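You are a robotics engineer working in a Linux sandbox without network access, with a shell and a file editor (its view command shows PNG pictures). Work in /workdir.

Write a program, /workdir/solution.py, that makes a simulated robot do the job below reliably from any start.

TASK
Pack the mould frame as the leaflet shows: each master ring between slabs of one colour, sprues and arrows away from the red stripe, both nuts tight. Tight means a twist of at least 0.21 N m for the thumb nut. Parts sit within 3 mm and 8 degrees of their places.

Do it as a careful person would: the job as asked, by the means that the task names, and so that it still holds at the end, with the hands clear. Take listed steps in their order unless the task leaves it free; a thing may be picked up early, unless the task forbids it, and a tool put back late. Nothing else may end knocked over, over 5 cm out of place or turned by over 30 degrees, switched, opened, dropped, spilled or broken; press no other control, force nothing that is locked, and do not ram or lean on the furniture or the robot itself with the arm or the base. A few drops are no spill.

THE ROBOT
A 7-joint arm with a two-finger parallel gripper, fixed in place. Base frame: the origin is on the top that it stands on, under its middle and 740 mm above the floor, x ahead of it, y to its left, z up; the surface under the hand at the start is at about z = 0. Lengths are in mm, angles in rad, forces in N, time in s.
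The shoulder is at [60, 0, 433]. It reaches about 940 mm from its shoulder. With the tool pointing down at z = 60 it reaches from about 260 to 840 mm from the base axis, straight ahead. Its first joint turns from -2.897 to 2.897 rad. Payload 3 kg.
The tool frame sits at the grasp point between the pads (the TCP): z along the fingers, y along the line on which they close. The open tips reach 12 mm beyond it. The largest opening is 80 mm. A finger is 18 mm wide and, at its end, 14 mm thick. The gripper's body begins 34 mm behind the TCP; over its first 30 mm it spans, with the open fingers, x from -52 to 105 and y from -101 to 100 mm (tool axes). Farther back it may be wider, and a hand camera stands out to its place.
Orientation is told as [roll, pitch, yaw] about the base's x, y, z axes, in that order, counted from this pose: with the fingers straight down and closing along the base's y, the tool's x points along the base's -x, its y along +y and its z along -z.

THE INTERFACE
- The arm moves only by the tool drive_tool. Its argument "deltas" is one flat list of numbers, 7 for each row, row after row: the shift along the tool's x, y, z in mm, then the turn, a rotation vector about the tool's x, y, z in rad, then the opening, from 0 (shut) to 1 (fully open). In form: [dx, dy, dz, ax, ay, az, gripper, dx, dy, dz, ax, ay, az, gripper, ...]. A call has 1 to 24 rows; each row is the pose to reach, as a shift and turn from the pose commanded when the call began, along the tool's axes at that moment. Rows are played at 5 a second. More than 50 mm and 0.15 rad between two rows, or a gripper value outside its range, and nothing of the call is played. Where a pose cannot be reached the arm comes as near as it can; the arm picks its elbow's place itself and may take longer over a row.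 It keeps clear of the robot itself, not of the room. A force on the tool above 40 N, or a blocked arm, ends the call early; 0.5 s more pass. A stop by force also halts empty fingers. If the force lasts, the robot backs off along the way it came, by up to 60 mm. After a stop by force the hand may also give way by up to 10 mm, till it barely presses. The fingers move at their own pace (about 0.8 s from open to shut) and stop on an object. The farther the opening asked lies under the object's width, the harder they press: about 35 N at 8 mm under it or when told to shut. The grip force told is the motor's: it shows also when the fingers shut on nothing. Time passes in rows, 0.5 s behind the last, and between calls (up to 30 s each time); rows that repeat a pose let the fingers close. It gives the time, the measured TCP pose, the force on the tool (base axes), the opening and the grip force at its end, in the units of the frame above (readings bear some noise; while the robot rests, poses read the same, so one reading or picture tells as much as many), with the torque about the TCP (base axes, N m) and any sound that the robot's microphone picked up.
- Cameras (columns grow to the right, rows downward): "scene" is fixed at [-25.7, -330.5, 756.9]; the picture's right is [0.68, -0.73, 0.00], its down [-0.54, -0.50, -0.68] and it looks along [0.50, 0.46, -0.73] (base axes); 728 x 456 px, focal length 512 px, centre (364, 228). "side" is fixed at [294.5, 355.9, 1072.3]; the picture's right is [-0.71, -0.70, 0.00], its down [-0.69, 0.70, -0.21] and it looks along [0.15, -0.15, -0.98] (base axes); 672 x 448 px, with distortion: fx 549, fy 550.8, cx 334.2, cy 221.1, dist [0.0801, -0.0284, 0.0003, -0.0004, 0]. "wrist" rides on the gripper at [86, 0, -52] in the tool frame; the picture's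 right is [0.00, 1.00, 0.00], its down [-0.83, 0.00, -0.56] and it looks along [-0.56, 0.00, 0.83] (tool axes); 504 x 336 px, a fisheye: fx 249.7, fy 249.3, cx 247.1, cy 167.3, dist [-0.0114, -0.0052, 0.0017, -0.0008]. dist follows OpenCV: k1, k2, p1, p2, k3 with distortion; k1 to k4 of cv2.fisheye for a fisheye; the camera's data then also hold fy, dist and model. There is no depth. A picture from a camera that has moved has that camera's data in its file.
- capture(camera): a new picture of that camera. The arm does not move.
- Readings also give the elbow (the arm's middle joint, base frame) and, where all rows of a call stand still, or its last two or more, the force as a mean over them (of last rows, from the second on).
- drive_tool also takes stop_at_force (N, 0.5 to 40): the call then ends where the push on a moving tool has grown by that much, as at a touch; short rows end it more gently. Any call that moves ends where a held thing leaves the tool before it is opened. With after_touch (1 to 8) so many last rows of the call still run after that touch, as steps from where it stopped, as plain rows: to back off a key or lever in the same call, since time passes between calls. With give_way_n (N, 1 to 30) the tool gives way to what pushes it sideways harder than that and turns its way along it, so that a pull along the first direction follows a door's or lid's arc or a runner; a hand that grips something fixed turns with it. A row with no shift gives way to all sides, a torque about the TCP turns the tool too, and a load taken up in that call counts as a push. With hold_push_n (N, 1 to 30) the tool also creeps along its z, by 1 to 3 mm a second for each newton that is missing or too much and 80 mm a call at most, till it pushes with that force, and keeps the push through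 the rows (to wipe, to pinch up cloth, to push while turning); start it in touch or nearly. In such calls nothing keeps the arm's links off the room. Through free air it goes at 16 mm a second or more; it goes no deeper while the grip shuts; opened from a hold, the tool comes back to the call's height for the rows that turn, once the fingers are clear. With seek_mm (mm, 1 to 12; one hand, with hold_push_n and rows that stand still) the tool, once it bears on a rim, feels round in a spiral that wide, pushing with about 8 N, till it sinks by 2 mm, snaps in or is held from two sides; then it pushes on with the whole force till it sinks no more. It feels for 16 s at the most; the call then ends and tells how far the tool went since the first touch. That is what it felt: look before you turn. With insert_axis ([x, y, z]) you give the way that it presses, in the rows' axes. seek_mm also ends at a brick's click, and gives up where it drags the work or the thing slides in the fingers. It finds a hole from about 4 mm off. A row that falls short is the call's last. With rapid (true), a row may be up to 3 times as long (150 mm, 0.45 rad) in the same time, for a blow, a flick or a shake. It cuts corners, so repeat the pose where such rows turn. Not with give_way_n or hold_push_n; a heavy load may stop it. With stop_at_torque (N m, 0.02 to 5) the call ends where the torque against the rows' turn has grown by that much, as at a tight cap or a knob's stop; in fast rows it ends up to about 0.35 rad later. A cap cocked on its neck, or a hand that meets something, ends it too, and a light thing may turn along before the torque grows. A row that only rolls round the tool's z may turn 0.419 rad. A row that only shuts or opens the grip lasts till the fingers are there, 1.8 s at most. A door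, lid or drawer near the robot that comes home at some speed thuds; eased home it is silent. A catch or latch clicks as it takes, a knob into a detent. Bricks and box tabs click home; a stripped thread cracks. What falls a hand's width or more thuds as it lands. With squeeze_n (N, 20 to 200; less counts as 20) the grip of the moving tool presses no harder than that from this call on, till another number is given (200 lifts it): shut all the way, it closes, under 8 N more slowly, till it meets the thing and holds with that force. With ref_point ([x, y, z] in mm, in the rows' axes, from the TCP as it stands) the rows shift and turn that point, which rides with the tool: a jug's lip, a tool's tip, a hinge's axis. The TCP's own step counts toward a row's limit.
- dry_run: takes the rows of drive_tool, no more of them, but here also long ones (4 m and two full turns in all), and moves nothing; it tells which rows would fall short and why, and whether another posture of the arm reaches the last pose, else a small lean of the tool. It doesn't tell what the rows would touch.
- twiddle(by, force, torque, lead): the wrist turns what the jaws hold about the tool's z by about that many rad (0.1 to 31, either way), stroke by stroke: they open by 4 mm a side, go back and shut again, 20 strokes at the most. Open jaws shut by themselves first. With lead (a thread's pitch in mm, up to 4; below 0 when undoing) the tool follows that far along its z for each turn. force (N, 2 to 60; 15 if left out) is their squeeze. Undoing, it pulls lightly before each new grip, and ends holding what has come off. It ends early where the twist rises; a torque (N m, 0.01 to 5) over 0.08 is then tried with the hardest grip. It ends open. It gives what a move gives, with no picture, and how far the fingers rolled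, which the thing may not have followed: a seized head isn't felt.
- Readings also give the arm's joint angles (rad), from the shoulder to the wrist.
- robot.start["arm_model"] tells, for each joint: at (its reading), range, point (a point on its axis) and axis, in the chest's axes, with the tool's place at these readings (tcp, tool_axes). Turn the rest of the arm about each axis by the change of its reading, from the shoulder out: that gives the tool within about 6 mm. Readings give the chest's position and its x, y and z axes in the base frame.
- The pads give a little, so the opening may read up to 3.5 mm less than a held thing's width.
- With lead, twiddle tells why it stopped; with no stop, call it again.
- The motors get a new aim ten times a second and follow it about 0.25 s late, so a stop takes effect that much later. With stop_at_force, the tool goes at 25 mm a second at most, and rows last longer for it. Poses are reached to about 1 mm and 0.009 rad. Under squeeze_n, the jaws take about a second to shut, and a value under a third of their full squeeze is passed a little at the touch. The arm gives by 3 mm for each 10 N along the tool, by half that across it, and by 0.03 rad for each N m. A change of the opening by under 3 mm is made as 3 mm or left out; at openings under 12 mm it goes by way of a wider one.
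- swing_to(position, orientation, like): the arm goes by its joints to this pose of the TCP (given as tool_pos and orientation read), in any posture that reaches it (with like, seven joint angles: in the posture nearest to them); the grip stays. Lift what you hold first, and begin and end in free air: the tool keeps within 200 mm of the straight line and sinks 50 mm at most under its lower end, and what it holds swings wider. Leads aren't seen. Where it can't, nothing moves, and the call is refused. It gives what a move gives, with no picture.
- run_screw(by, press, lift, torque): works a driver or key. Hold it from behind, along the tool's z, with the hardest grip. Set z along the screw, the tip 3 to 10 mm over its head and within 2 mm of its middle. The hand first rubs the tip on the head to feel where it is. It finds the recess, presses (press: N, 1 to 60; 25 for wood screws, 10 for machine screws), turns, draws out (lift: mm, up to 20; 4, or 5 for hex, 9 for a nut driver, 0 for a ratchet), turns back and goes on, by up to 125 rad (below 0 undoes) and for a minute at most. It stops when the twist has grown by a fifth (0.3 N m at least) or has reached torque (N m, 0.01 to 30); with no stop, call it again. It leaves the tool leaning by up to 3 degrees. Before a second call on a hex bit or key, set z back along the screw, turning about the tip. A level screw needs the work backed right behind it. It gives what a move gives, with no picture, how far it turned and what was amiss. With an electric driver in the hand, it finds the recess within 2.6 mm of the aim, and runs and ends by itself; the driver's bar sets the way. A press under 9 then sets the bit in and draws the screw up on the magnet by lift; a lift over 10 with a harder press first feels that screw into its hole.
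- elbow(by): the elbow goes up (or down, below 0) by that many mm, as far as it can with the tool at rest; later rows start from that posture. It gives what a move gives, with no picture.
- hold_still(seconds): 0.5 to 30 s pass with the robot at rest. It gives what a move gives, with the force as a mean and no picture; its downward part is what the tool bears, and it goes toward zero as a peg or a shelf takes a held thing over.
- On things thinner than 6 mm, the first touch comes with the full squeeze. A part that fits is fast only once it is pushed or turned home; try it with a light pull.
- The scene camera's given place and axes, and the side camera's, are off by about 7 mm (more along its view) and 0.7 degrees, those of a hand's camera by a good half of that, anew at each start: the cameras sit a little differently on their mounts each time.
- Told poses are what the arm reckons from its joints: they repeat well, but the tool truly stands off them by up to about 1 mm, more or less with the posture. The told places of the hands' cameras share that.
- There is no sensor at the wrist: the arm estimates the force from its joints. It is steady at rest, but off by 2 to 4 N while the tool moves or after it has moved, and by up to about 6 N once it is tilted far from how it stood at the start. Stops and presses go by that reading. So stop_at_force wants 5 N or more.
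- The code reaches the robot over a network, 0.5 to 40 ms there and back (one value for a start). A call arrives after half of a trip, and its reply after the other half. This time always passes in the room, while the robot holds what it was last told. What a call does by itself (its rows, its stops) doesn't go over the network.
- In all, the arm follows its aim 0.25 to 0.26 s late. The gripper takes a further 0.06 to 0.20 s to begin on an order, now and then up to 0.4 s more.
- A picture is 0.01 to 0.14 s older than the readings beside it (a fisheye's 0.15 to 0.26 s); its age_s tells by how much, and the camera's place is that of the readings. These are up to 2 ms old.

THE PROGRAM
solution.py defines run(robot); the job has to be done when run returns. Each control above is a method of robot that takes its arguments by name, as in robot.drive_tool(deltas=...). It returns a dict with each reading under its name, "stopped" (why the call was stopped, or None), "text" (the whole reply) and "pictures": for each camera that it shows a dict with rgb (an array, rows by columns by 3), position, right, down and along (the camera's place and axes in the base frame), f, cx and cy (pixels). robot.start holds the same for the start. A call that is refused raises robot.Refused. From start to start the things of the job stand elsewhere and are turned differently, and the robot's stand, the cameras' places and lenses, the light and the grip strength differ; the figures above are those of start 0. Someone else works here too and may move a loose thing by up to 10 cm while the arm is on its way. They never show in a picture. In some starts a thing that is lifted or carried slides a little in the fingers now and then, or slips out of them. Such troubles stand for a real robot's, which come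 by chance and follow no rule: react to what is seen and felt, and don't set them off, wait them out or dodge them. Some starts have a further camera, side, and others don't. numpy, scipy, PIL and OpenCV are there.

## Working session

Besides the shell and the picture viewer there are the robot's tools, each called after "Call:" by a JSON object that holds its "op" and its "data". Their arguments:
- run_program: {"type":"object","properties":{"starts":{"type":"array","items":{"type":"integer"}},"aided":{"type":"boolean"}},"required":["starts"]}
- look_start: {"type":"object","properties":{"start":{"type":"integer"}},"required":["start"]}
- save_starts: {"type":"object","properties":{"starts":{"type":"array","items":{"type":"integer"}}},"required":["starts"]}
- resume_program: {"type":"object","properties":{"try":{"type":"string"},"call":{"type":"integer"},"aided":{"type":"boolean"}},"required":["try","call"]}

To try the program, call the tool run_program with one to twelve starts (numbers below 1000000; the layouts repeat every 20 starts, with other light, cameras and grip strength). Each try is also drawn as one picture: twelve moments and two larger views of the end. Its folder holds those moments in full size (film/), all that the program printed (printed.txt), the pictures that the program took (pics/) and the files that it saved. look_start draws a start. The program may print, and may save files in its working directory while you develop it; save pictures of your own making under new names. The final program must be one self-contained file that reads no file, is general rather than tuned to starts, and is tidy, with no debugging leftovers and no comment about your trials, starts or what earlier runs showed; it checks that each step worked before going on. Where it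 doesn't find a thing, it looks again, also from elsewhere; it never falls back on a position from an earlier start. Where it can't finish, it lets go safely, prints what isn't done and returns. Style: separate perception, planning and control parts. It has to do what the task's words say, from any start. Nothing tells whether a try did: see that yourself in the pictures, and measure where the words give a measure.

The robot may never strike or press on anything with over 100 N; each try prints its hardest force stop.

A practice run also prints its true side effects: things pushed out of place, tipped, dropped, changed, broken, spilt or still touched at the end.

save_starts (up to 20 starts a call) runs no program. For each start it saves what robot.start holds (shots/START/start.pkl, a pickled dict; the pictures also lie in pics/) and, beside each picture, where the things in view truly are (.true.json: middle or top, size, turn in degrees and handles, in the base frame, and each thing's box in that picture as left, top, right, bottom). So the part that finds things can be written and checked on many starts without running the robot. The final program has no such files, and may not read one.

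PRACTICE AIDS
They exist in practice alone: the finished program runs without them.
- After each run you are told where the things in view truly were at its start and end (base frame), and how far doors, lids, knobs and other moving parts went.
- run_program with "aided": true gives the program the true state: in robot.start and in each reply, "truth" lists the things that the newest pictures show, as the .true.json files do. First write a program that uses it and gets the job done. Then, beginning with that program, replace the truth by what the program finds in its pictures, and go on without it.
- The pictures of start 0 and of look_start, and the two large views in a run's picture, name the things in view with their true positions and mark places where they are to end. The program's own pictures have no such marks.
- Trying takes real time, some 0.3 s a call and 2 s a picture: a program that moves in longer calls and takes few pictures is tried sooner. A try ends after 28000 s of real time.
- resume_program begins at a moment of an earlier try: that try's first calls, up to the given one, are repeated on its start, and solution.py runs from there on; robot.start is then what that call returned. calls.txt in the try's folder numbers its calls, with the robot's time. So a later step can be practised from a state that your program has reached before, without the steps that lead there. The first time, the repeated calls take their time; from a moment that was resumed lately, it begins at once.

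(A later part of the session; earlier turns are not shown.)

Call:
{"op": "run_program", "data": {"starts": [0,1,2,3,4,5,6,7,8,9,10,11], "aided": true}}

```text
start 0: the program ran to its end; ended at 472 s after 333 calls; force stops 0; side effects: none; picture: runs/021_start0/film.png
truly, at the start (base frame, mm): guide pin middle [744.0, 278.0, 23.0], turned 43.0 degrees; guide pin middle [700.0, 237.0, 23.0], turned 43.0 degrees; window frame middle [235.0, 15.0, 6.0], turned -135.0 degrees; window frame middle [333.0, -85.0, 6.0], turned -129.0 degrees; pink rubber bed middle [508.0, 389.0, 6.0], turned -99.0 degrees; pink rubber cover middle [682.0, 325.0, 6.0], turned -137.0 degrees; master ring middle [441.0, 310.0, 5.0], turned 104.0 degrees; orange rubber bed middle [631.0, 390.0, 6.0], turned -138.0 degrees; orange rubber cover middle [749.0, 405.0, 6.0], turned -162.0 degrees; master ring middle [414.0, 234.0, 5.0], turned 135.0 degrees; blue rubber bed middle [539.0, 505.0, 6.0], turned -168.0 degrees; blue rubber cover middle [623.0, 258.0, 6.0], turned -133.0 degrees; master ring middle [364.0, 172.0, 5.0], turned 105.0 degrees; press plate middle [592.0, 69.0, 14.0], turned -133.0 degrees; thumb nut middle [482.0, -88.0, 8.0], turned 61.0 degrees; thumb nut middle [409.0, -151.0, 8.0], turned 82.0 degrees
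truly, at the end (base frame, mm): guide pin middle [451.0, 64.0, 24.0], turned 30.0 degrees; guide pin middle [546.0, 241.0, 24.0], turned 30.0 degrees; window frame middle [235.0, 15.0, 6.0], turned -135.0 degrees; window frame middle [498.0, 153.0, 20.0], turned -135.0 degrees; pink rubber bed middle [539.0, 194.0, 20.0], turned -135.0 degrees; pink rubber cover middle [682.0, 325.0, 6.0], turned -137.0 degrees; master ring middle [542.0, 191.0, 26.0], turned -135.0 degrees; orange rubber bed middle [498.0, 153.0, 20.0], turned -135.0 degrees; orange rubber cover middle [749.0, 405.0, 6.0], turned -162.0 degrees; master ring middle [501.0, 150.0, 26.0], turned -135.0 degrees; blue rubber bed middle [457.0, 112.0, 20.0], turned -135.0 degrees; blue rubber cover middle [623.0, 258.0, 6.0], turned -133.0 degrees; master ring middle [460.0, 109.0, 26.0], turned -135.0 degrees; press plate middle [592.0, 69.0, 14.0], turned -133.0 degrees; thumb nut middle [482.0, -88.0, 8.0], turned 61.0 degrees; thumb nut middle [409.0, -151.0, 8.0], turned 82.0 degrees
window frame: there is no pose from which to see that place
window frame: there is no pose from which to see that place
window frame: there is no pose from which to see that place
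window frame: there is no pose from which to see that place

start 1: the program ran to its end; ended at 130 s after 72 calls; force stops 0; side effects: none; picture: runs/021_start1/film.png
truly, at the start (base frame, mm): guide pin middle [739.0, 236.0, 23.0], turned 47.0 degrees; guide pin middle [699.0, 192.0, 23.0], turned 47.0 degrees; window frame middle [270.0, 17.0, 6.0], turned -137.0 degrees; window frame middle [342.0, -67.0, 6.0], turned -135.0 degrees; pink rubber bed middle [444.0, 356.0, 6.0], turned -151.0 degrees; pink rubber cover middle [696.0, 314.0, 6.0], turned -122.0 degrees; master ring middle [535.0, 316.0, 5.0], turned 132.0 degrees; orange rubber bed middle [551.0, 394.0, 6.0], turned -139.0 degrees; orange rubber cover middle [832.0, 290.0, 6.0], turned -172.0 degrees; master ring middle [393.0, 257.0, 5.0], turned 117.0 degrees; blue rubber bed middle [758.0, 364.0, 6.0], turned -106.0 degrees; blue rubber cover middle [631.0, 254.0, 6.0], turned -133.0 degrees; master ring middle [359.0, 164.0, 5.0], turned 110.0 degrees; press plate middle [577.0, 57.0, 14.0], turned -139.0 degrees; thumb nut middle [458.0, -74.0, 8.0], turned 54.0 degrees; thumb nut middle [435.0, -169.0, 8.0], turned 47.0 degrees
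truly, at the end (base frame, mm): guide pin middle [739.0, 236.0, 23.0], turned 47.0 degrees; guide pin middle [699.0, 192.0, 23.0], turned 47.0 degrees; window frame middle [270.0, 17.0, 6.0], turned -137.0 degrees; window frame middle [342.0, -67.0, 6.0], turned -135.0 degrees; pink rubber bed middle [444.0, 356.0, 6.0], turned -151.0 degrees; pink rubber cover middle [696.0, 314.0, 6.0], turned -122.0 degrees; master ring middle [535.0, 316.0, 5.0], turned 132.0 degrees; orange rubber bed middle [551.0, 394.0, 6.0], turned -139.0 degrees; orange rubber cover middle [832.0, 290.0, 6.0], turned -172.0 degrees; master ring middle [393.0, 257.0, 5.0], turned 117.0 degrees; blue rubber bed middle [758.0, 364.0, 6.0], turned -106.0 degrees; blue rubber cover middle [631.0, 254.0, 6.0], turned -133.0 degrees; master ring middle [359.0, 164.0, 5.0], turned 110.0 degrees; press plate middle [577.0, 57.0, 14.0], turned -139.0 degrees; thumb nut middle [458.0, -74.0, 8.0], turned 54.0 degrees; thumb nut middle [435.0, -169.0, 8.0], turned 47.0 degrees
guide pin: the hand cannot get at the guide pin
guide pin: the hand cannot get at the guide pin
guide pin: the hand cannot get at the guide pin
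guide pin: the hand cannot get at the guide pin

start 2: the program ran to its end; ended at 1082 s after 711 calls; force stops 0; side effects: none; picture: runs/021_start2/film.png
truly, at the start (base frame, mm): guide pin middle [793.0, 184.0, 23.0], turned 42.0 degrees; guide pin middle [749.0, 144.0, 23.0], turned 42.0 degrees; window frame middle [253.0, 6.0, 6.0], turned -153.0 degrees; window frame middle [375.0, -112.0, 6.0], turned -138.0 degrees; pink rubber bed middle [546.0, 346.0, 6.0], turned -101.0 degrees; pink rubber cover middle [716.0, 278.0, 6.0], turned -132.0 degrees; master ring middle [496.0, 279.0, 5.0], turned 106.0 degrees; orange rubber bed middle [589.0, 428.0, 6.0], turned -168.0 degrees; orange rubber cover middle [785.0, 319.0, 6.0], turned -158.0 degrees; master ring middle [458.0, 195.0, 5.0], turned 119.0 degrees; blue rubber bed middle [666.0, 357.0, 6.0], turned -135.0 degrees; blue rubber cover middle [665.0, 233.0, 6.0], turned -134.0 degrees; master ring middle [420.0, 134.0, 5.0], turned 125.0 degrees; press plate middle [601.0, 22.0, 14.0], turned -135.0 degrees; thumb nut middle [515.0, -107.0, 8.0], turned 36.0 degrees; thumb nut middle [423.0, -188.0, 8.0], turned 31.0 degrees
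truly, at the end (base frame, mm): guide pin middle [486.0, 29.0, 24.0], turned 45.0 degrees; guide pin middle [580.0, 206.0, 24.0], turned 45.0 degrees; window frame middle [533.0, 118.0, 32.0], turned -135.0 degrees; window frame middle [533.0, 118.0, 20.0], turned -135.0 degrees; pink rubber bed middle [573.0, 159.0, 20.0], turned -135.0 degrees; pink rubber cover middle [573.0, 159.0, 32.0], turned -135.0 degrees; master ring middle [577.0, 155.0, 26.0], turned -135.0 degrees; orange rubber bed middle [533.0, 118.0, 20.0], turned -135.0 degrees; orange rubber cover middle [533.0, 118.0, 32.0], turned -135.0 degrees; master ring middle [536.0, 115.0, 26.0], turned -135.0 degrees; blue rubber bed middle [491.0, 77.0, 20.0], turned -135.0 degrees; blue rubber cover middle [491.0, 77.0, 32.0], turned -135.0 degrees; master ring middle [495.0, 74.0, 26.0], turned -136.0 degrees; press plate middle [533.0, 118.0, 52.0], turned -135.0 degrees; thumb nut middle [465.0, 50.0, 52.0], turned -116.0 degrees; thumb nut middle [601.0, 186.0, 52.0], turned -123.0 degrees
pink cover: the arm did not get there (stopped in row 7: the force on the tool changed by as much as was asked; the commanded pose now lies on the row's line, as far along as the tool got)

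start 3: the program ran to its end; ended at 1390 s after 878 calls; force stops 0; side effects: none; picture: runs/021_start3/film.png
truly, at the start (base frame, mm): guide pin middle [744.0, -361.0, 23.0], turned 26.0 degrees; guide pin middle [690.0, -388.0, 23.0], turned 26.0 degrees; window frame middle [212.0, -175.0, 6.0], turned 180.0 degrees; window frame middle [167.0, -295.0, 6.0], turned -177.0 degrees; pink rubber bed middle [634.0, -155.0, 6.0], turned 165.0 degrees; pink rubber cover middle [709.0, -242.0, 6.0], turned -180.0 degrees; master ring middle [451.0, -79.0, 5.0], turned 72.0 degrees; orange rubber bed middle [582.0, -27.0, 6.0], turned 172.0 degrees; orange rubber cover middle [815.0, -280.0, 6.0], turned 165.0 degrees; master ring middle [486.0, -145.0, 5.0], turned 54.0 degrees; blue rubber bed middle [754.0, -72.0, 6.0], turned -159.0 degrees; blue rubber cover middle [642.0, -243.0, 6.0], turned -170.0 degrees; master ring middle [402.0, -138.0, 5.0], turned 94.0 degrees; press plate middle [460.0, -370.0, 14.0], turned 175.0 degrees; thumb nut middle [307.0, -384.0, 8.0], turned 2.0 degrees; thumb nut middle [192.0, -408.0, 8.0], turned -16.0 degrees
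truly, at the end (base frame, mm): guide pin middle [361.0, -269.0, 24.0], turned -16.0 degrees; window frame middle [459.0, -241.0, 32.0], turned 179.0 degrees; window frame middle [458.0, -241.0, 20.0], turned 179.0 degrees; pink rubber bed middle [516.0, -243.0, 20.0], turned 179.0 degrees; pink rubber cover middle [517.0, -242.0, 32.0], turned 179.0 degrees; master ring middle [459.0, -246.0, 26.0], turned 179.0 degrees; orange rubber bed middle [458.0, -242.0, 20.0], turned 179.0 degrees; orange rubber cover middle [459.0, -241.0, 32.0], turned 179.0 degrees; master ring middle [516.0, -247.0, 26.0], turned 179.0 degrees; blue rubber bed middle [401.0, -241.0, 20.0], turned 179.0 degrees; blue rubber cover middle [401.0, -240.0, 32.0], turned 179.0 degrees; master ring middle [401.0, -245.0, 26.0], turned 179.0 degrees; press plate middle [459.0, -241.0, 52.0], turned 179.0 degrees; thumb nut middle [554.0, -244.0, 52.0], turned -137.0 degrees; thumb nut middle [362.0, -240.0, 52.0], turned 161.0 degrees; mould frame leaflet middle [460.0, -538.0, 133.0], turned 180.0 degrees
thumb nut: the nut does not get tight
thumb nut: no thumb nut is to be found
thumb nut: no thumb nut is to be found
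thumb nut: no thumb nut is to be found

start 4: the program ran to its end; ended at 1006 s after 688 calls; force stops 0; side effects: none; picture: runs/021_start4/film.png
truly, at the start (base frame, mm): guide pin middle [820.0, 219.0, 23.0], turned 53.0 degrees; guide pin middle [784.0, 172.0, 23.0], turned 53.0 degrees; window frame middle [236.0, 11.0, 6.0], turned -129.0 degrees; window frame middle [369.0, -121.0, 6.0], turned -138.0 degrees; pink rubber bed middle [476.0, 302.0, 6.0], turned -121.0 degrees; pink rubber cover middle [744.0, 273.0, 6.0], turned -143.0 degrees; master ring middle [428.0, 250.0, 5.0], turned 127.0 degrees; orange rubber bed middle [562.0, 378.0, 6.0], turned -121.0 degrees; orange rubber cover middle [797.0, 336.0, 6.0], turned -164.0 degrees; master ring middle [463.0, 215.0, 5.0], turned 140.0 degrees; blue rubber bed middle [645.0, 460.0, 6.0], turned -169.0 degrees; blue rubber cover middle [696.0, 217.0, 6.0], turned -133.0 degrees; master ring middle [365.0, 121.0, 5.0], turned 158.0 degrees; press plate middle [612.0, 17.0, 14.0], turned -131.0 degrees; thumb nut middle [514.0, -132.0, 8.0], turned 58.0 degrees; thumb nut middle [415.0, -190.0, 8.0], turned 58.0 degrees
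truly, at the end (base frame, mm): guide pin middle [485.0, 29.0, 24.0], turned 0.0 degrees; guide pin middle [580.0, 206.0, 24.0], turned 60.0 degrees; window frame middle [533.0, 118.0, 32.0], turned -135.0 degrees; window frame middle [533.0, 118.0, 20.0], turned -135.0 degrees; pink rubber bed middle [574.0, 159.0, 20.0], turned -135.0 degrees; pink rubber cover middle [574.0, 159.0, 32.0], turned -135.0 degrees; master ring middle [536.0, 115.0, 26.0], turned -135.0 degrees; orange rubber bed middle [533.0, 118.0, 20.0], turned -135.0 degrees; orange rubber cover middle [533.0, 118.0, 32.0], turned -135.0 degrees; master ring middle [495.0, 74.0, 26.0], turned -135.0 degrees; blue rubber bed middle [492.0, 77.0, 20.0], turned -136.0 degrees; blue rubber cover middle [492.0, 77.0, 32.0], turned -135.0 degrees; master ring middle [577.0, 155.0, 26.0], turned -135.0 degrees; press plate middle [533.0, 118.0, 52.0], turned -135.0 degrees; thumb nut middle [465.0, 50.0, 52.0], turned -90.0 degrees; thumb nut middle [601.0, 185.0, 52.0], turned -78.0 degrees
master ring: the master ring is gone from its place

start 5: the program ran to its end; ended at 449 s after 336 calls; force stops 0; side effects: none; picture: runs/021_start5/film.png
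truly, at the start (base frame, mm): guide pin middle [722.0, -333.0, 23.0], turned 25.0 degrees; guide pin middle [667.0, -359.0, 23.0], turned 25.0 degrees; window frame middle [317.0, -66.0, 6.0], turned -179.0 degrees; window frame middle [182.0, -242.0, 6.0], turned 151.0 degrees; pink rubber bed middle [612.0, -118.0, 6.0], turned 168.0 degrees; pink rubber cover middle [706.0, -239.0, 6.0], turned -174.0 degrees; master ring middle [530.0, -129.0, 5.0], turned 86.0 degrees; orange rubber bed middle [728.0, -92.0, 6.0], turned 167.0 degrees; orange rubber cover middle [837.0, -271.0, 6.0], turned 157.0 degrees; master ring middle [455.0, -152.0, 5.0], turned 95.0 degrees; blue rubber bed middle [815.0, -140.0, 6.0], turned -161.0 degrees; blue rubber cover middle [640.0, -251.0, 6.0], turned -178.0 degrees; master ring middle [374.0, -155.0, 5.0], turned 87.0 degrees; press plate middle [460.0, -374.0, 14.0], turned 180.0 degrees; thumb nut middle [271.0, -369.0, 8.0], turned 1.0 degrees; thumb nut middle [193.0, -429.0, 8.0], turned 12.0 degrees
truly, at the end (base frame, mm): guide pin middle [364.0, -273.0, 24.0], turned 15.0 degrees; guide pin middle [556.0, -215.0, 24.0], turned 30.0 degrees; window frame middle [317.0, -66.0, 6.0], turned -179.0 degrees; window frame middle [460.0, -243.0, 20.0], turned 180.0 degrees; pink rubber bed middle [519.0, -243.0, 20.0], turned -180.0 degrees; pink rubber cover middle [706.0, -239.0, 6.0], turned -174.0 degrees; master ring middle [515.0, -170.0, 5.0], turned -63.0 degrees; orange rubber bed middle [461.0, -244.0, 20.0], turned -180.0 degrees; orange rubber cover middle [837.0, -271.0, 6.0], turned 157.0 degrees; master ring middle [518.0, -248.0, 26.0], turned 179.0 degrees; blue rubber bed middle [402.0, -244.0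, 20.0], turned -180.0 degrees; blue rubber cover middle [640.0, -251.0, 6.0], turned -178.0 degrees; master ring middle [374.0, -155.0, 5.0], turned 87.0 degrees; press plate middle [460.0, -374.0, 14.0], turned 180.0 degrees; thumb nut middle [271.0, -369.0, 8.0], turned 1.0 degrees; thumb nut middle [193.0, -429.0, 8.0], turned 12.0 degrees
orange bed: the arm did not get there (stopped in row 5: the held thing left the tool; the commanded pose is now the measured one)
master ring: the master ring is gone from its place
master ring: the arm did not get there (stopped in row 21: the held thing left the tool; the commanded pose is now the measured one)
master ring: the hand cannot get at the master ring
master ring: the hand cannot get at the master ring
master ring: the hand cannot get at the master ring
master ring: the hand cannot get at the master ring

start 6: the program ran to its end; ended at 1132 s after 708 calls; force stops 0; side effects: none; picture: runs/021_start6/film.png
truly, at the start (base frame, mm): guide pin middle [749.0, 205.0, 23.0], turned 30.0 degrees; guide pin middle [697.0, 175.0, 23.0], turned 30.0 degrees; window frame middle [237.0, 25.0, 6.0], turned -131.0 degrees; window frame middle [344.0, -82.0, 6.0], turned -140.0 degrees; pink rubber bed middle [398.0, 372.0, 6.0], turned -133.0 degrees; pink rubber cover middle [770.0, 294.0, 6.0], turned -96.0 degrees; master ring middle [460.0, 323.0, 5.0], turned 126.0 degrees; orange rubber bed middle [526.0, 370.0, 6.0], turned -146.0 degrees; orange rubber cover middle [787.0, 405.0, 6.0], turned -154.0 degrees; master ring middle [438.0, 223.0, 5.0], turned 118.0 degrees; blue rubber bed middle [590.0, 480.0, 6.0], turned -145.0 degrees; blue rubber cover middle [625.0, 277.0,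 6.0], turned -120.0 degrees; master ring middle [352.0, 168.0, 5.0], turned 166.0 degrees; press plate middle [583.0, 55.0, 14.0], turned -136.0 degrees; thumb nut middle [495.0, -83.0, 8.0], turned 50.0 degrees; thumb nut middle [431.0, -172.0, 8.0], turned 43.0 degrees
truly, at the end (base frame, mm): guide pin middle [447.0, 66.0, 24.0], turned 29.0 degrees; guide pin middle [544.0, 241.0, 24.0], turned 29.0 degrees; window frame middle [496.0, 154.0, 32.0], turned -136.0 degrees; window frame middle [496.0, 153.0, 20.0], turned -136.0 degrees; pink rubber bed middle [538.0, 193.0, 20.0], turned -136.0 degrees; pink rubber cover middle [537.0, 194.0, 32.0], turned -136.0 degrees; master ring middle [499.0, 151.0, 26.0], turned -136.0 degrees; orange rubber bed middle [496.0, 154.0, 20.0], turned -136.0 degrees; orange rubber cover middle [496.0, 154.0, 32.0], turned -136.0 degrees; master ring middle [458.0, 111.0, 26.0], turned -136.0 degrees; blue rubber bed middle [455.0, 113.0, 20.0], turned -136.0 degrees; blue rubber cover middle [455.0, 114.0, 32.0], turned -136.0 degrees; master ring middle [541.0, 191.0, 26.0], turned -136.0 degrees; press plate middle [496.0, 153.0, 52.0], turned -136.0 degrees; thumb nut middle [427.0, 86.0, 52.0], turned -93.0 degrees; thumb nut middle [565.0, 220.0, 52.0], turned -132.0 degrees

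start 7: the program ran to its end; ended at 1370 s after 862 calls; force stops 0; side effects: none; picture: runs/021_start7/film.png
truly, at the start (base frame, mm): window frame middle [278.0, -33.0, 6.0], turned 176.0 degrees; window frame middle [174.0, -247.0, 6.0], turned 164.0 degrees; pink rubber bed middle [612.0, -85.0, 6.0], turned -177.0 degrees; pink rubber cover middle [720.0, -263.0, 6.0], turned 177.0 degrees; master ring middle [531.0, -97.0, 5.0], turned 94.0 degrees; orange rubber bed middle [710.0, -165.0, 6.0], turned -163.0 degrees; orange rubber cover middle [825.0, -272.0, 6.0], turned 161.0 degrees; master ring middle [459.0, -122.0, 5.0], turned 60.0 degrees; blue rubber bed middle [808.0, -53.0, 6.0], turned 142.0 degrees; blue rubber cover middle [646.0, -258.0, 6.0], turned 178.0 degrees; master ring middle [376.0, -140.0, 5.0], turned 84.0 degrees; press plate middle [480.0, -374.0, 14.0], turned 176.0 degrees; thumb nut middle [299.0, -390.0, 8.0], turned -2.0 degrees; thumb nut middle [177.0, -387.0, 8.0], turned -14.0 degrees; wax stem middle [-100.0, -319.0, 60.0], turned -180.0 degrees; plain band pattern middle [13.0, -207.0, 25.0], turned -173.0 degrees
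truly, at the end (base frame, mm): guide pin middle [363.0, -270.0, 24.0], turned -31.0 degrees; window frame middle [459.0, -242.0, 32.0], turned 179.0 degrees; window frame middle [459.0, -243.0, 20.0], turned 179.0 degrees; pink rubber bed middle [517.0, -243.0, 20.0], turned 179.0 degrees; pink rubber cover middle [517.0, -242.0, 32.0], turned 179.0 degrees; master ring middle [459.0, -246.0, 26.0], turned 179.0 degrees; orange rubber bed middle [459.0, -242.0, 20.0], turned 179.0 degrees; orange rubber cover middle [460.0, -242.0, 32.0], turned 179.0 degrees; master ring middle [517.0, -247.0, 26.0], turned -180.0 degrees; blue rubber bed middle [402.0, -241.0, 20.0], turned 179.0 degrees; blue rubber cover middle [401.0, -241.0, 32.0], turned 179.0 degrees; master ring middle [402.0, -245.0, 26.0], turned 179.0 degrees; press plate middle [460.0, -243.0, 52.0], turned 179.0 degrees; thumb nut middle [555.0, -244.0, 52.0], turned -137.0 degrees; thumb nut middle [363.0, -241.0, 52.0], turned -164.0 degrees; mould frame leaflet middle [460.0, -538.0, 133.0], turned 180.0 degrees
thumb nut: the nut does not get tight
thumb nut: no thumb nut is to be found
thumb nut: no thumb nut is to be found
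thumb nut: no thumb nut is to be found

start 8: the program ran to its end; ended at 646 s after 479 calls; force stops 0; side effects: none; picture: runs/021_start8/film.png
truly, at the start (base frame, mm): guide pin middle [358.0, 749.0, 23.0], turned 88.0 degrees; guide pin middle [355.0, 689.0, 23.0], turned 88.0 degrees; window frame middle [54.0, 315.0, 6.0], turned -90.0 degrees; window frame middle [275.0, 192.0, 6.0], turned -80.0 degrees; pink rubber bed middle [91.0, 626.0, 6.0], turned -60.0 degrees; pink rubber cover middle [279.0, 706.0, 6.0], turned -96.0 degrees; master ring middle [75.0, 506.0, 5.0], turned 146.0 degrees; orange rubber bed middle [121.0, 714.0, 6.0], turned -93.0 degrees; orange rubber cover middle [274.0, 787.0, 6.0], turned -124.0 degrees; master ring middle [155.0, 468.0, 5.0], turned -171.0 degrees; blue rubber bed middle [120.0, 813.0, 6.0], turned -105.0 degrees; blue rubber cover middle [265.0, 628.0, 6.0], turned -87.0 degrees; master ring middle [128.0, 364.0, 5.0], turned -176.0 degrees; press plate middle [364.0, 442.0, 14.0], turned -87.0 degrees; thumb nut middle [371.0, 294.0, 8.0], turned 89.0 degrees; thumb nut middle [388.0, 240.0, 8.0], turned 77.0 degrees
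truly, at the end (base frame, mm): guide pin middle [273.0, 364.0, 24.0], turned 30.0 degrees; guide pin middle [215.0, 556.0, 24.0], turned 105.0 degrees; window frame middle [243.0, 461.0, 32.0], turned -90.0 degrees; window frame middle [244.0, 461.0, 20.0], turned -90.0 degrees; pink rubber bed middle [244.0, 519.0, 20.0], turned -90.0 degrees; pink rubber cover middle [243.0, 519.0, 32.0], turned -90.0 degrees; master ring middle [248.0, 518.0, 26.0], turned -90.0 degrees; orange rubber bed middle [244.0, 461.0, 20.0], turned -90.0 degrees; orange rubber cover middle [274.0, 787.0, 6.0], turned -124.0 degrees; master ring middle [248.0, 461.0, 26.0], turned -90.0 degrees; blue rubber bed middle [244.0, 402.0, 20.0], turned -90.0 degrees; blue rubber cover middle [265.0, 628.0, 6.0], turned -87.0 degrees; master ring middle [248.0, 402.0, 26.0], turned -90.0 degrees; press plate middle [364.0, 442.0, 14.0], turned -87.0 degrees; thumb nut middle [371.0, 294.0, 8.0], turned 89.0 degrees; thumb nut middle [388.0, 240.0, 8.0], turned 77.0 degrees
blue bed: the arm did not get there (out of reach)
blue bed: the arm did not get there (out of reach)
master ring: the master ring is gone from its place
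orange cover: the arm did not get there (out of reach)
orange cover: the arm did not get there (out of reach)
orange cover: the arm did not get there (out of reach)
orange cover: the arm did not get there (out of reach)

start 9: the program ran to its end; ended at 578 s after 443 calls; force stops 0; side effects: none; picture: runs/021_start9/film.png
truly, at the start (base frame, mm): guide pin middle [762.0, 244.0, 23.0], turned 45.0 degrees; guide pin middle [719.0, 201.0, 23.0], turned 45.0 degrees; window frame middle [233.0, 71.0, 6.0], turned -134.0 degrees; window frame middle [315.0, -54.0, 6.0], turned -138.0 degrees; pink rubber bed middle [465.0, 392.0, 6.0], turned -103.0 degrees; pink rubber cover middle [676.0, 334.0, 6.0], turned -154.0 degrees; master ring middle [414.0, 301.0, 5.0], turned 139.0 degrees; orange rubber bed middle [589.0, 444.0, 6.0], turned -141.0 degrees; orange rubber cover middle [781.0, 411.0, 6.0], turned -120.0 degrees; master ring middle [419.0, 226.0, 5.0], turned 156.0 degrees; blue rubber bed middle [654.0, 503.0, 6.0], turned -109.0 degrees; blue rubber cover middle [647.0, 263.0, 6.0], turned -134.0 degrees; master ring middle [339.0, 188.0, 5.0], turned 129.0 degrees; press plate middle [583.0, 44.0, 14.0], turned -135.0 degrees; thumb nut middle [473.0, -75.0, 8.0], turned 58.0 degrees; thumb nut middle [413.0, -145.0, 8.0], turned 64.0 degrees
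truly, at the end (base frame, mm): guide pin middle [451.0, 64.0, 24.0], turned 30.0 degrees; guide pin middle [545.0, 241.0, 24.0], turned 45.0 degrees; window frame middle [498.0, 153.0, 32.0], turned -135.0 degrees; window frame middle [498.0, 153.0, 20.0], turned -135.0 degrees; pink rubber bed middle [539.0, 194.0, 20.0], turned -135.0 degrees; pink rubber cover middle [539.0, 194.0, 32.0], turned -135.0 degrees; master ring middle [542.0, 191.0, 26.0], turned -134.0 degrees; orange rubber bed middle [498.0, 153.0, 20.0], turned -135.0 degrees; orange rubber cover middle [781.0, 411.0, 6.0], turned -120.0 degrees; master ring middle [460.0, 109.0, 26.0], turned -135.0 degrees; blue rubber bed middle [457.0, 112.0, 20.0], turned -135.0 degrees; blue rubber cover middle [647.0, 263.0, 6.0], turned -134.0 degrees; master ring middle [501.0, 150.0, 26.0], turned -135.0 degrees; press plate middle [583.0, 44.0, 14.0], turned -135.0 degrees; thumb nut middle [473.0, -75.0, 8.0], turned 58.0 degrees; thumb nut middle [413.0, -145.0, 8.0], turned 64.0 degrees
orange cover: the hand cannot get at the orange cover
orange cover: the hand cannot get at the orange cover
orange cover: the hand cannot get at the orange cover
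orange cover: the hand cannot get at the orange cover

start 10: the program ran to its end; ended at 320 s after 240 calls; force stops 0; side effects: none; picture: runs/021_start10/film.png
truly, at the start (base frame, mm): guide pin middle [832.0, 217.0, 23.0], turned 19.0 degrees; guide pin middle [775.0, 197.0, 23.0], turned 19.0 degrees; window frame middle [273.0, 19.0, 6.0], turned -104.0 degrees; window frame middle [365.0, -132.0, 6.0], turned -130.0 degrees; pink rubber bed middle [542.0, 361.0, 6.0], turned -132.0 degrees; pink rubber cover middle [727.0, 298.0, 6.0], turned -129.0 degrees; master ring middle [500.0, 261.0, 5.0], turned 119.0 degrees; orange rubber bed middle [656.0, 349.0, 6.0], turned -155.0 degrees; orange rubber cover middle [837.0, 307.0, 6.0], turned -134.0 degrees; master ring middle [459.0, 176.0, 5.0], turned 138.0 degrees; blue rubber bed middle [772.0, 429.0, 6.0], turned -144.0 degrees; blue rubber cover middle [661.0, 240.0, 6.0], turned -129.0 degrees; master ring middle [382.0, 141.0, 5.0], turned 157.0 degrees; press plate middle [620.0, 25.0, 14.0], turned -137.0 degrees; thumb nut middle [517.0, -115.0, 8.0], turned 39.0 degrees; thumb nut middle [460.0, -185.0, 8.0], turned 82.0 degrees
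truly, at the end (base frame, mm): guide pin middle [486.0, 29.0, 24.0], turned -30.0 degrees; guide pin middle [581.0, 206.0, 24.0], turned 0.0 degrees; window frame middle [273.0, 19.0, 6.0], turned -104.0 degrees; window frame middle [533.0, 117.0, 20.0], turned -135.0 degrees; pink rubber bed middle [574.0, 158.0, 20.0], turned -135.0 degrees; pink rubber cover middle [727.0, 298.0, 6.0], turned -129.0 degrees; master ring middle [500.0, 261.0, 5.0], turned 119.0 degrees; orange rubber bed middle [533.0, 117.0, 20.0], turned -135.0 degrees; orange rubber cover middle [837.0, 307.0, 6.0], turned -134.0 degrees; master ring middle [459.0, 176.0, 5.0], turned 138.0 degrees; blue rubber bed middle [842.0, 425.0, 6.0], turned -150.0 degrees; blue rubber cover middle [661.0, 240.0, 6.0], turned -129.0 degrees; master ring middle [382.0, 141.0, 5.0], turned 157.0 degrees; press plate middle [620.0, 25.0, 14.0], turned -137.0 degrees; thumb nut middle [517.0, -115.0, 8.0], turned 39.0 degrees; thumb nut middle [460.0, -185.0, 8.0], turned 82.0 degrees
blue bed: the arm did not get there (out of reach)
blue bed: the blue bed is gone from its place
blue bed: the hand cannot get at the blue bed
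blue bed: the hand cannot get at the blue bed

start 11: the program ran to its end; ended at 1084 s after 680 calls; force stops 0; side effects: none; picture: runs/021_start11/film.png
truly, at the start (base frame, mm): guide pin middle [780.0, 210.0, 23.0], turned 42.0 degrees; guide pin middle [735.0, 169.0, 23.0], turned 42.0 degrees; window frame middle [256.0, 0.0, 6.0], turned -116.0 degrees; window frame middle [366.0, -129.0, 6.0], turned -134.0 degrees; pink rubber bed middle [487.0, 350.0, 6.0], turned -117.0 degrees; pink rubber cover middle [733.0, 294.0, 6.0], turned -137.0 degrees; master ring middle [561.0, 283.0, 5.0], turned 125.0 degrees; orange rubber bed middle [547.0, 429.0, 6.0], turned -172.0 degrees; orange rubber cover middle [773.0, 357.0, 6.0], turned -112.0 degrees; master ring middle [487.0, 236.0, 5.0], turned 164.0 degrees; blue rubber bed middle [631.0, 480.0, 6.0], turned -106.0 degrees; blue rubber cover middle [681.0, 220.0, 6.0], turned -128.0 degrees; master ring middle [421.0, 204.0, 5.0], turned 110.0 degrees; press plate middle [640.0, 45.0, 14.0], turned -134.0 degrees; thumb nut middle [517.0, -131.0, 8.0], turned 52.0 degrees; thumb nut middle [469.0, -204.0, 8.0], turned 31.0 degrees
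truly, at the end (base frame, mm): guide pin middle [487.0, 30.0, 24.0], turned 61.0 degrees; guide pin middle [580.0, 207.0, 24.0], turned 46.0 degrees; window frame middle [533.0, 119.0, 32.0], turned -134.0 degrees; window frame middle [533.0, 119.0, 20.0], turned -134.0 degrees; pink rubber bed middle [573.0, 161.0, 20.0], turned -134.0 degrees; pink rubber cover middle [573.0, 161.0, 32.0], turned -134.0 degrees; master ring middle [536.0, 116.0, 26.0], turned -135.0 degrees; orange rubber bed middle [532.0, 119.0, 20.0], turned -135.0 degrees; orange rubber cover middle [533.0, 119.0, 32.0], turned -134.0 degrees; master ring middle [495.0, 75.0, 26.0], turned -134.0 degrees; blue rubber bed middle [492.0, 78.0, 20.0], turned -134.0 degrees; blue rubber cover middle [492.0, 78.0, 32.0], turned -134.0 degrees; master ring middle [576.0, 158.0, 26.0], turned -134.0 degrees; press plate middle [533.0, 119.0, 52.0], turned -135.0 degrees; thumb nut middle [527.0, -94.0, 8.0], turned 91.0 degrees; thumb nut middle [600.0, 187.0, 52.0], turned -149.0 degrees
master ring: the arm did not get there (stopped in row 4: the held thing left the tool; the commanded pose is now the measured one)
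thumb nut: the nut does not get tight
thumb nut: the thumb nut does not go in
thumb nut: the thumb nut does not go in
```

```bash
cd /workdir; for k in 0 1 2 3 4 5 6 7 8 9 10 11; do echo "--- $k"; grep -E 'FAIL|!!|Error|DONE|refus|caught|torque|real [0-9.]+ cpu|reloc' runs/021_start$k/log.txt | cut -c1-210 | uniq -f2 | head -22; done
```

```text
--- 0
20 33s relocated [642.1 11.8 0.0|yaw -135.5 tilt 0.0] [590.2 68.4 0.0|yaw 46.7 tilt 0.0] [234.6 16.9 0.0|yaw 44.3 tilt 0.0] [331.5 -83.4 0.0|yaw 51.1 tilt 0.0] 0.97 0.86 0.98 0.92
116 195s caught 24.00 1.82 [0.23 0.12 -1.82|-4 -3 -1] (-0.70 0.00 6.80) (-0.38 0.42 -0.08)
309 455s FAIL there is no pose from which to see that place
333 472s real 725.48 cpu 64.66
--- 1
19 32s relocated [631.0 156.3 0.0|yaw -139.1 tilt 0.0] [576.8 57.1 0.0|yaw 40.6 tilt 0.0] [270.7 19.0 0.0|yaw 42.9 tilt 0.0] [341.7 -64.7 0.0|yaw 44.7 tilt 0.0] 0.59 0.95 0.99 1.00
39 100s FAIL the hand cannot get at the guide pin
72 130s real 410.26 cpu 54.56
--- 2
19 31s relocated [636.4 -54.1 0.0|yaw -136.7 tilt 0.0] [600.3 21.1 0.0|yaw 44.6 tilt 0.0] [375.0 -112.3 0.0|yaw 41.9 tilt 0.0] [253.9 6.1 0.0|yaw 26.5 tilt 0.0] 0.98 0.85 1.00 0.97
358 497s !! drive_tool stopped in row 7: the force on the tool changed by as much as was asked; the commanded pose now lies on the row's line, as far along as the tool got
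358 497s FAIL the arm did not get there (stopped in row 7: the force on the tool changed by as much as was asked; the commanded pose now lies on the row's line, as far along as the tool got)
603 851s !! twiddle fingers rolled: 6.999 / strokes: 4
605 925s !! twiddle fingers rolled: 5.306 / strokes: 5 / stopped: the twist at the wrist rose to the torque asked for
619 939s torque 0.30
640 968s caught 4.00 2.00 [0.06 -0.26 -2.00|-1 -1 4] (0.10 0.10 6.00) (-0.11 0.10 0.01)
692 1064s !! twiddle fingers rolled: 1.641 / strokes: 3 / stopped: the twist at the wrist rose to the torque asked for
706 1078s torque 0.40
711 1082s DONE
711 1082s real 1592.39 cpu 79.82
--- 3
20 34s relocated [459.3 -369.8 0.0|yaw 174.7 tilt 0.0] [167.11 -295.12 0.00|0 0 54] [212.14 -175.64 0.00|0 0 -7] 0.91 0.96 0.99
119 197s caught 24.00 1.21 [0.35 -0.11 -1.21|6 0 -1] (1.90 -0.30 -0.30) (-0.13 0.42 0.13)
355 507s caught 10.00 2.17 [0.06 -0.31 -2.17|17 -0 0] (1.10 -1.10 2.00) (-0.11 0.46 0.16)
356 510s caught 10.00 2.07 [-0.04 -0.31 -2.07|17 -0 0] (2.30 -1.10 2.20) (-0.07 0.67 0.03)
600 865s !! twiddle fingers rolled: 3.211 / strokes: 4 / stopped: the twist at the wrist rose to the torque asked for
614 879s torque 0.34
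689 1049s !! twiddle fingers rolled: 6.999 / strokes: 8
690 1083s !! twiddle fingers rolled: 6.999 / strokes: 4
692 1166s FAIL the nut does not get tight
752 1238s FAIL no thumb nut is to be found
878 1390s real 1885.84 cpu 113.30
--- 4
19 33s relocated [678.7 -24.2 0.0|yaw -134.9 tilt 0.0] [611.4 16.1 0.0|yaw 49.1 tilt 0.0] [368.7 -121.4 0.0|yaw 42.3 tilt 0.0] [236.8 10.5 0.0|yaw 51.0 tilt 0.0] 0.98 0.89 1.00 0.99
113 182s caught 24.00 1.10 [0.23 -0.10 -1.10|7 -3 1] (-1.00 -0.30 0.90) (-0.24 0.08 -0.08)
213 300s caught 0.00 1.81 [0.17 -0.32 -1.82|-1 -7 0] (-1.30 -0.70 4.20) (-0.02 0.03 -0.08)
282 401s FAIL the master ring is gone from its place
386 548s caught 0.00 2.62 [-0.08 -0.29 -2.62|5 -1 1] (-2.30 0.40 7.10) (-0.14 -0.11 -0.14)
583 853s !! twiddle fingers rolled: 3.211 / strokes: 5 / stopped: the twist at the wrist rose to the torque asked for
597 867s torque 0.33
669 988s !! twiddle fingers rolled: 1.745 / strokes: 3 / stopped: the twist at the wrist rose to the torque asked for
683 1002s torque 0.42
688 1006s DONE
688 1006s real 1396.32 cpu 76.36
--- 5
19 33s relocated [460.06 -372.96 0.00|0 0 1] [182.3 -241.2 0.0|yaw 151.2 tilt 0.0] 0.90 0.99
145 219s caught 2.00 1.97 [-0.00 -0.07 -1.97|-1 -5 -4] (-3.70 -0.20 4.90) (0.27 -0.28 0.11)
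173 254s !! drive_tool stopped in row 5: the held thing left the tool; the commanded pose is now the measured one
173 254s FAIL the arm did not get there (stopped in row 5: the held thing left the tool; the commanded pose is now the measured one)
251 345s FAIL the master ring is gone from its place
269 372s !! drive_tool stopped in row 21: the held thing left the tool; the commanded pose is now the measured one
269 372s FAIL the arm did not get there (stopped in row 21: the held thing left the tool; the commanded pose is now the measured one)
303 422s FAIL the hand cannot get at the master ring
336 449s real 707.45 cpu 74.73
--- 6
20 33s relocated [645.0 13.9 0.0|yaw -134.6 tilt 0.0] [584.1 56.1 0.0|yaw 44.2 tilt 0.0] [346.5 -82.0 0.0|yaw 40.4 tilt 0.0] [239.6 23.8 0.0|yaw 49.2 tilt 0.0] 0.98 0.90 1.00 0.99
148 221s caught 0.00 2.02 [-0.21 -0.02 -2.02|1 -7 1] (-1.70 -1.40 3.70) (0.17 0.14 -0.05)
347 494s caught 10.00 1.86 [0.15 -0.18 -1.86|16 -1 -1] (0.10 2.90 2.50) (-0.63 0.40 0.11)
380 537s caught 0.00 2.54 [-0.17 -0.04 -2.54|-5 -1 -3] (-4.70 -3.20 7.20) (0.43 -0.12 0.34)
599 868s !! twiddle fingers rolled: 6.999 / strokes: 4
600 899s !! twiddle fingers rolled: 4.573 / strokes: 4 / stopped: the twist at the wrist rose to the torque asked for
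614 913s torque 0.26
687 1051s !! twiddle fingers rolled: 6.999 / strokes: 4
689 1114s !! twiddle fingers rolled: 4.049 / strokes: 4 / stopped: the twist at the wrist rose to the torque asked for
703 1128s torque 0.29
708 1132s DONE
708 1132s real 1599.20 cpu 73.12
--- 7
20 34s relocated [463.2 -446.5 0.0|yaw -179.6 tilt 0.0] [479.9 -374.5 0.0|yaw 176.7 tilt 0.0] [173.7 -248.6 0.0|yaw 163.8 tilt 0.0] 0.98 0.91 1.00
584 839s !! twiddle fingers rolled: 6.999 / strokes: 4
585 886s !! twiddle fingers rolled: 6.423 / strokes: 6 / stopped: the twist at the wrist rose to the torque asked for
599 900s torque 0.35
672 1044s !! twiddle fingers rolled: 6.999 / strokes: 4
675 1143s !! twiddle fingers rolled: 6.999 / strokes: 3
675 1143s FAIL the nut does not get tight
736 1217s FAIL no thumb nut is to be found
862 1370s real 1844.40 cpu 100.99
--- 8
20 33s relocated [437.4 416.6 0.0|yaw -89.8 tilt 0.0] [365.2 440.6 0.0|yaw 93.3 tilt 0.0] [275.0 191.2 0.0|yaw 99.5 tilt 0.0] 0.96 0.90 0.96
199 280s !! drive_tool out of reach, approached as far as the arm can: row 6 (row 6: the arm is stretched; short by 3.0 mm and 0.07 rad)
199 280s FAIL the arm did not get there (out of reach)
209 290s !! drive_tool out of reach, approached as far as the arm can: row 9 (row 9: the arm is stretched; short by 4.0 mm and 0.122 rad)
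209 290s FAIL the arm did not get there (out of reach)
247 343s caught 0.00 1.84 [0.35 0.09 -1.84|-4 -2 2] (-0.70 -3.30 5.40) (0.15 -0.05 -0.01)
269 371s FAIL the master ring is gone from its place
422 585s caught 2.00 1.68 [-0.16 -0.72 -1.68|-4 -2 2] (-1.20 -1.50 7.10) (0.07 -0.22 0.03)
443 610s !! drive_tool out of reach, approached as far as the arm can: row 5 (row 5: the arm is stretched; short by 3.0 mm and 0.07 rad)
443 610s FAIL the arm did not get there (out of reach)
453 621s !! drive_tool out of reach, approached as far as the arm can: row 5 (row 5: the arm is stretched; short by 2.0 mm and 0.052 rad)
453 621s FAIL the arm did not get there (out of reach)
463 631s !! drive_tool out of reach, approached as far as the arm can: row 5 (row 5: the arm is stretched; short by 2.0 mm and 0.07 rad)
463 631s FAIL the arm did not get there (out of reach)
473 641s !! drive_tool out of reach, approached as far as the arm can: row 6 (row 6: the arm is stretched; short by 4.0 mm and 0.122 rad)
473 641s FAIL the arm did not get there (out of reach)
479 646s real 835.29 cpu 72.50
--- 9
19 31s relocated [637.9 7.2 0.0|yaw -135.7 tilt 0.0] [582.7 43.5 0.0|yaw 44.8 tilt 0.0] [233.7 72.2 0.0|yaw 45.6 tilt 0.0] [315.0 -52.4 0.0|yaw 42.0 tilt 0.0] 0.96 0.95 0.98 0.98
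410 554s FAIL the hand cannot get at the orange cover
443 578s real 779.05 cpu 65.92
--- 10
19 31s relocated [677.5 -23.7 0.0|yaw -135.2 tilt 0.0] [618.7 24.9 0.0|yaw 43.3 tilt 0.0] [273.2 19.8 0.0|yaw 75.5 tilt 0.0] [363.8 -130.8 0.0|yaw 49.8 tilt 0.0] 0.99 0.94 0.95 0.95
199 271s !! drive_tool out of reach, approached as far as the arm can: row 7 (row 7: the arm is stretched; short by 5.0 mm and 0.105 rad)
199 271s FAIL the arm did not get there (out of reach)
212 289s FAIL the blue bed is gone from its place
225 309s FAIL the hand cannot get at the blue bed
240 320s real 540.80 cpu 58.31
--- 11
19 31s relocated [638.1 45.0 0.0|yaw 45.5 tilt 0.0] [363.9 -127.4 0.0|yaw 46.2 tilt 0.0] [255.6 1.1 0.0|yaw 63.8 tilt 0.0] 0.91 1.00 0.91
112 183s caught 22.00 2.46 [-0.09 -0.27 -2.46|15 -1 5] (-0.10 0.90 5.20) (-0.36 0.46 0.03)
279 390s !! drive_tool stopped in row 4: the held thing left the tool; the commanded pose is now the measured one
279 390s FAIL the arm did not get there (stopped in row 4: the held thing left the tool; the commanded pose is now the measured one)
374 513s caught 12.00 1.00 [0.45 -0.24 -1.00|11 -4 1] (0.30 2.00 1.60) (-0.25 0.29 -0.08)
406 553s caught 2.00 1.17 [0.01 0.04 -1.17|1 -1 1] (-1.50 -0.50 4.20) (0.07 -0.01 0.13)
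603 849s !! twiddle fingers rolled: 6.999 / strokes: 4
606 947s !! twiddle fingers rolled: 6.999 / strokes: 3
606 947s FAIL the nut does not get tight
632 984s caught 6.00 1.33 [-0.04 0.08 -1.33|2 4 6] (-0.30 -1.20 3.80) (0.03 0.21 0.06)
633 987s caught 6.00 1.53 [0.57 -0.12 -1.53|2 4 6] (-0.50 -0.50 3.80) (-0.01 0.03 0.05)
634 990s caught 6.00 1.43 [0.54 0.83 -1.43|1 4 -2] (1.40 -0.90 4.30) (0.03 0.01 0.02)
636 994s caught 4.00 3.53 [0.92 0.25 -3.53|1 6 -2] (2.20 0.50 7.40) (-0.01 -0.01 -0.02)
637 997s caught 4.00 3.53 [0.73 0.36 -3.53|1 4 -4] (-1.70 -1.20 8.40) (0.01 0.02 -0.04)
638 1000s caught 4.00 3.53 [0.89 0.47 -3.53|1 4 -4] (-1.80 -0.70 7.80) (-0.01 0.00 -0.07)
639 1004s FAIL the thumb nut does not go in
669 1053s caught 6.00 1.55 [0.22 -0.28 -1.55|-0 3 2] (-0.50 -0.60 3.40) (-0.02 0.07 0.03)
670 1057s caught 6.00 1.55 [0.39 0.19 -1.55|-2 3 3] (1.90 -0.80 3.20) (0.07 0.16 0.05)
671 1060s caught 6.00 1.55 [0.39 0.19 -1.55|-0 5 1] (1.60 -0.80 3.50) (0.11 0.05 0.05)
673 1064s caught 4.00 3.55 [0.43 0.48 -3.55|-2 3 3] (1.30 -1.60 8.80) (0.01 0.20 0.07)
674 1067s caught 4.00 3.55 [0.43 0.48 -3.55|-0 3 2] (-1.70 -1.20 9.80) (0.02 0.19 0.07)
675 1070s caught 4.00 3.35 [1.10 0.56 -3.35|-2 5 3] (2.30 0.40 8.60) (0.08 0.16 0.06)
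```

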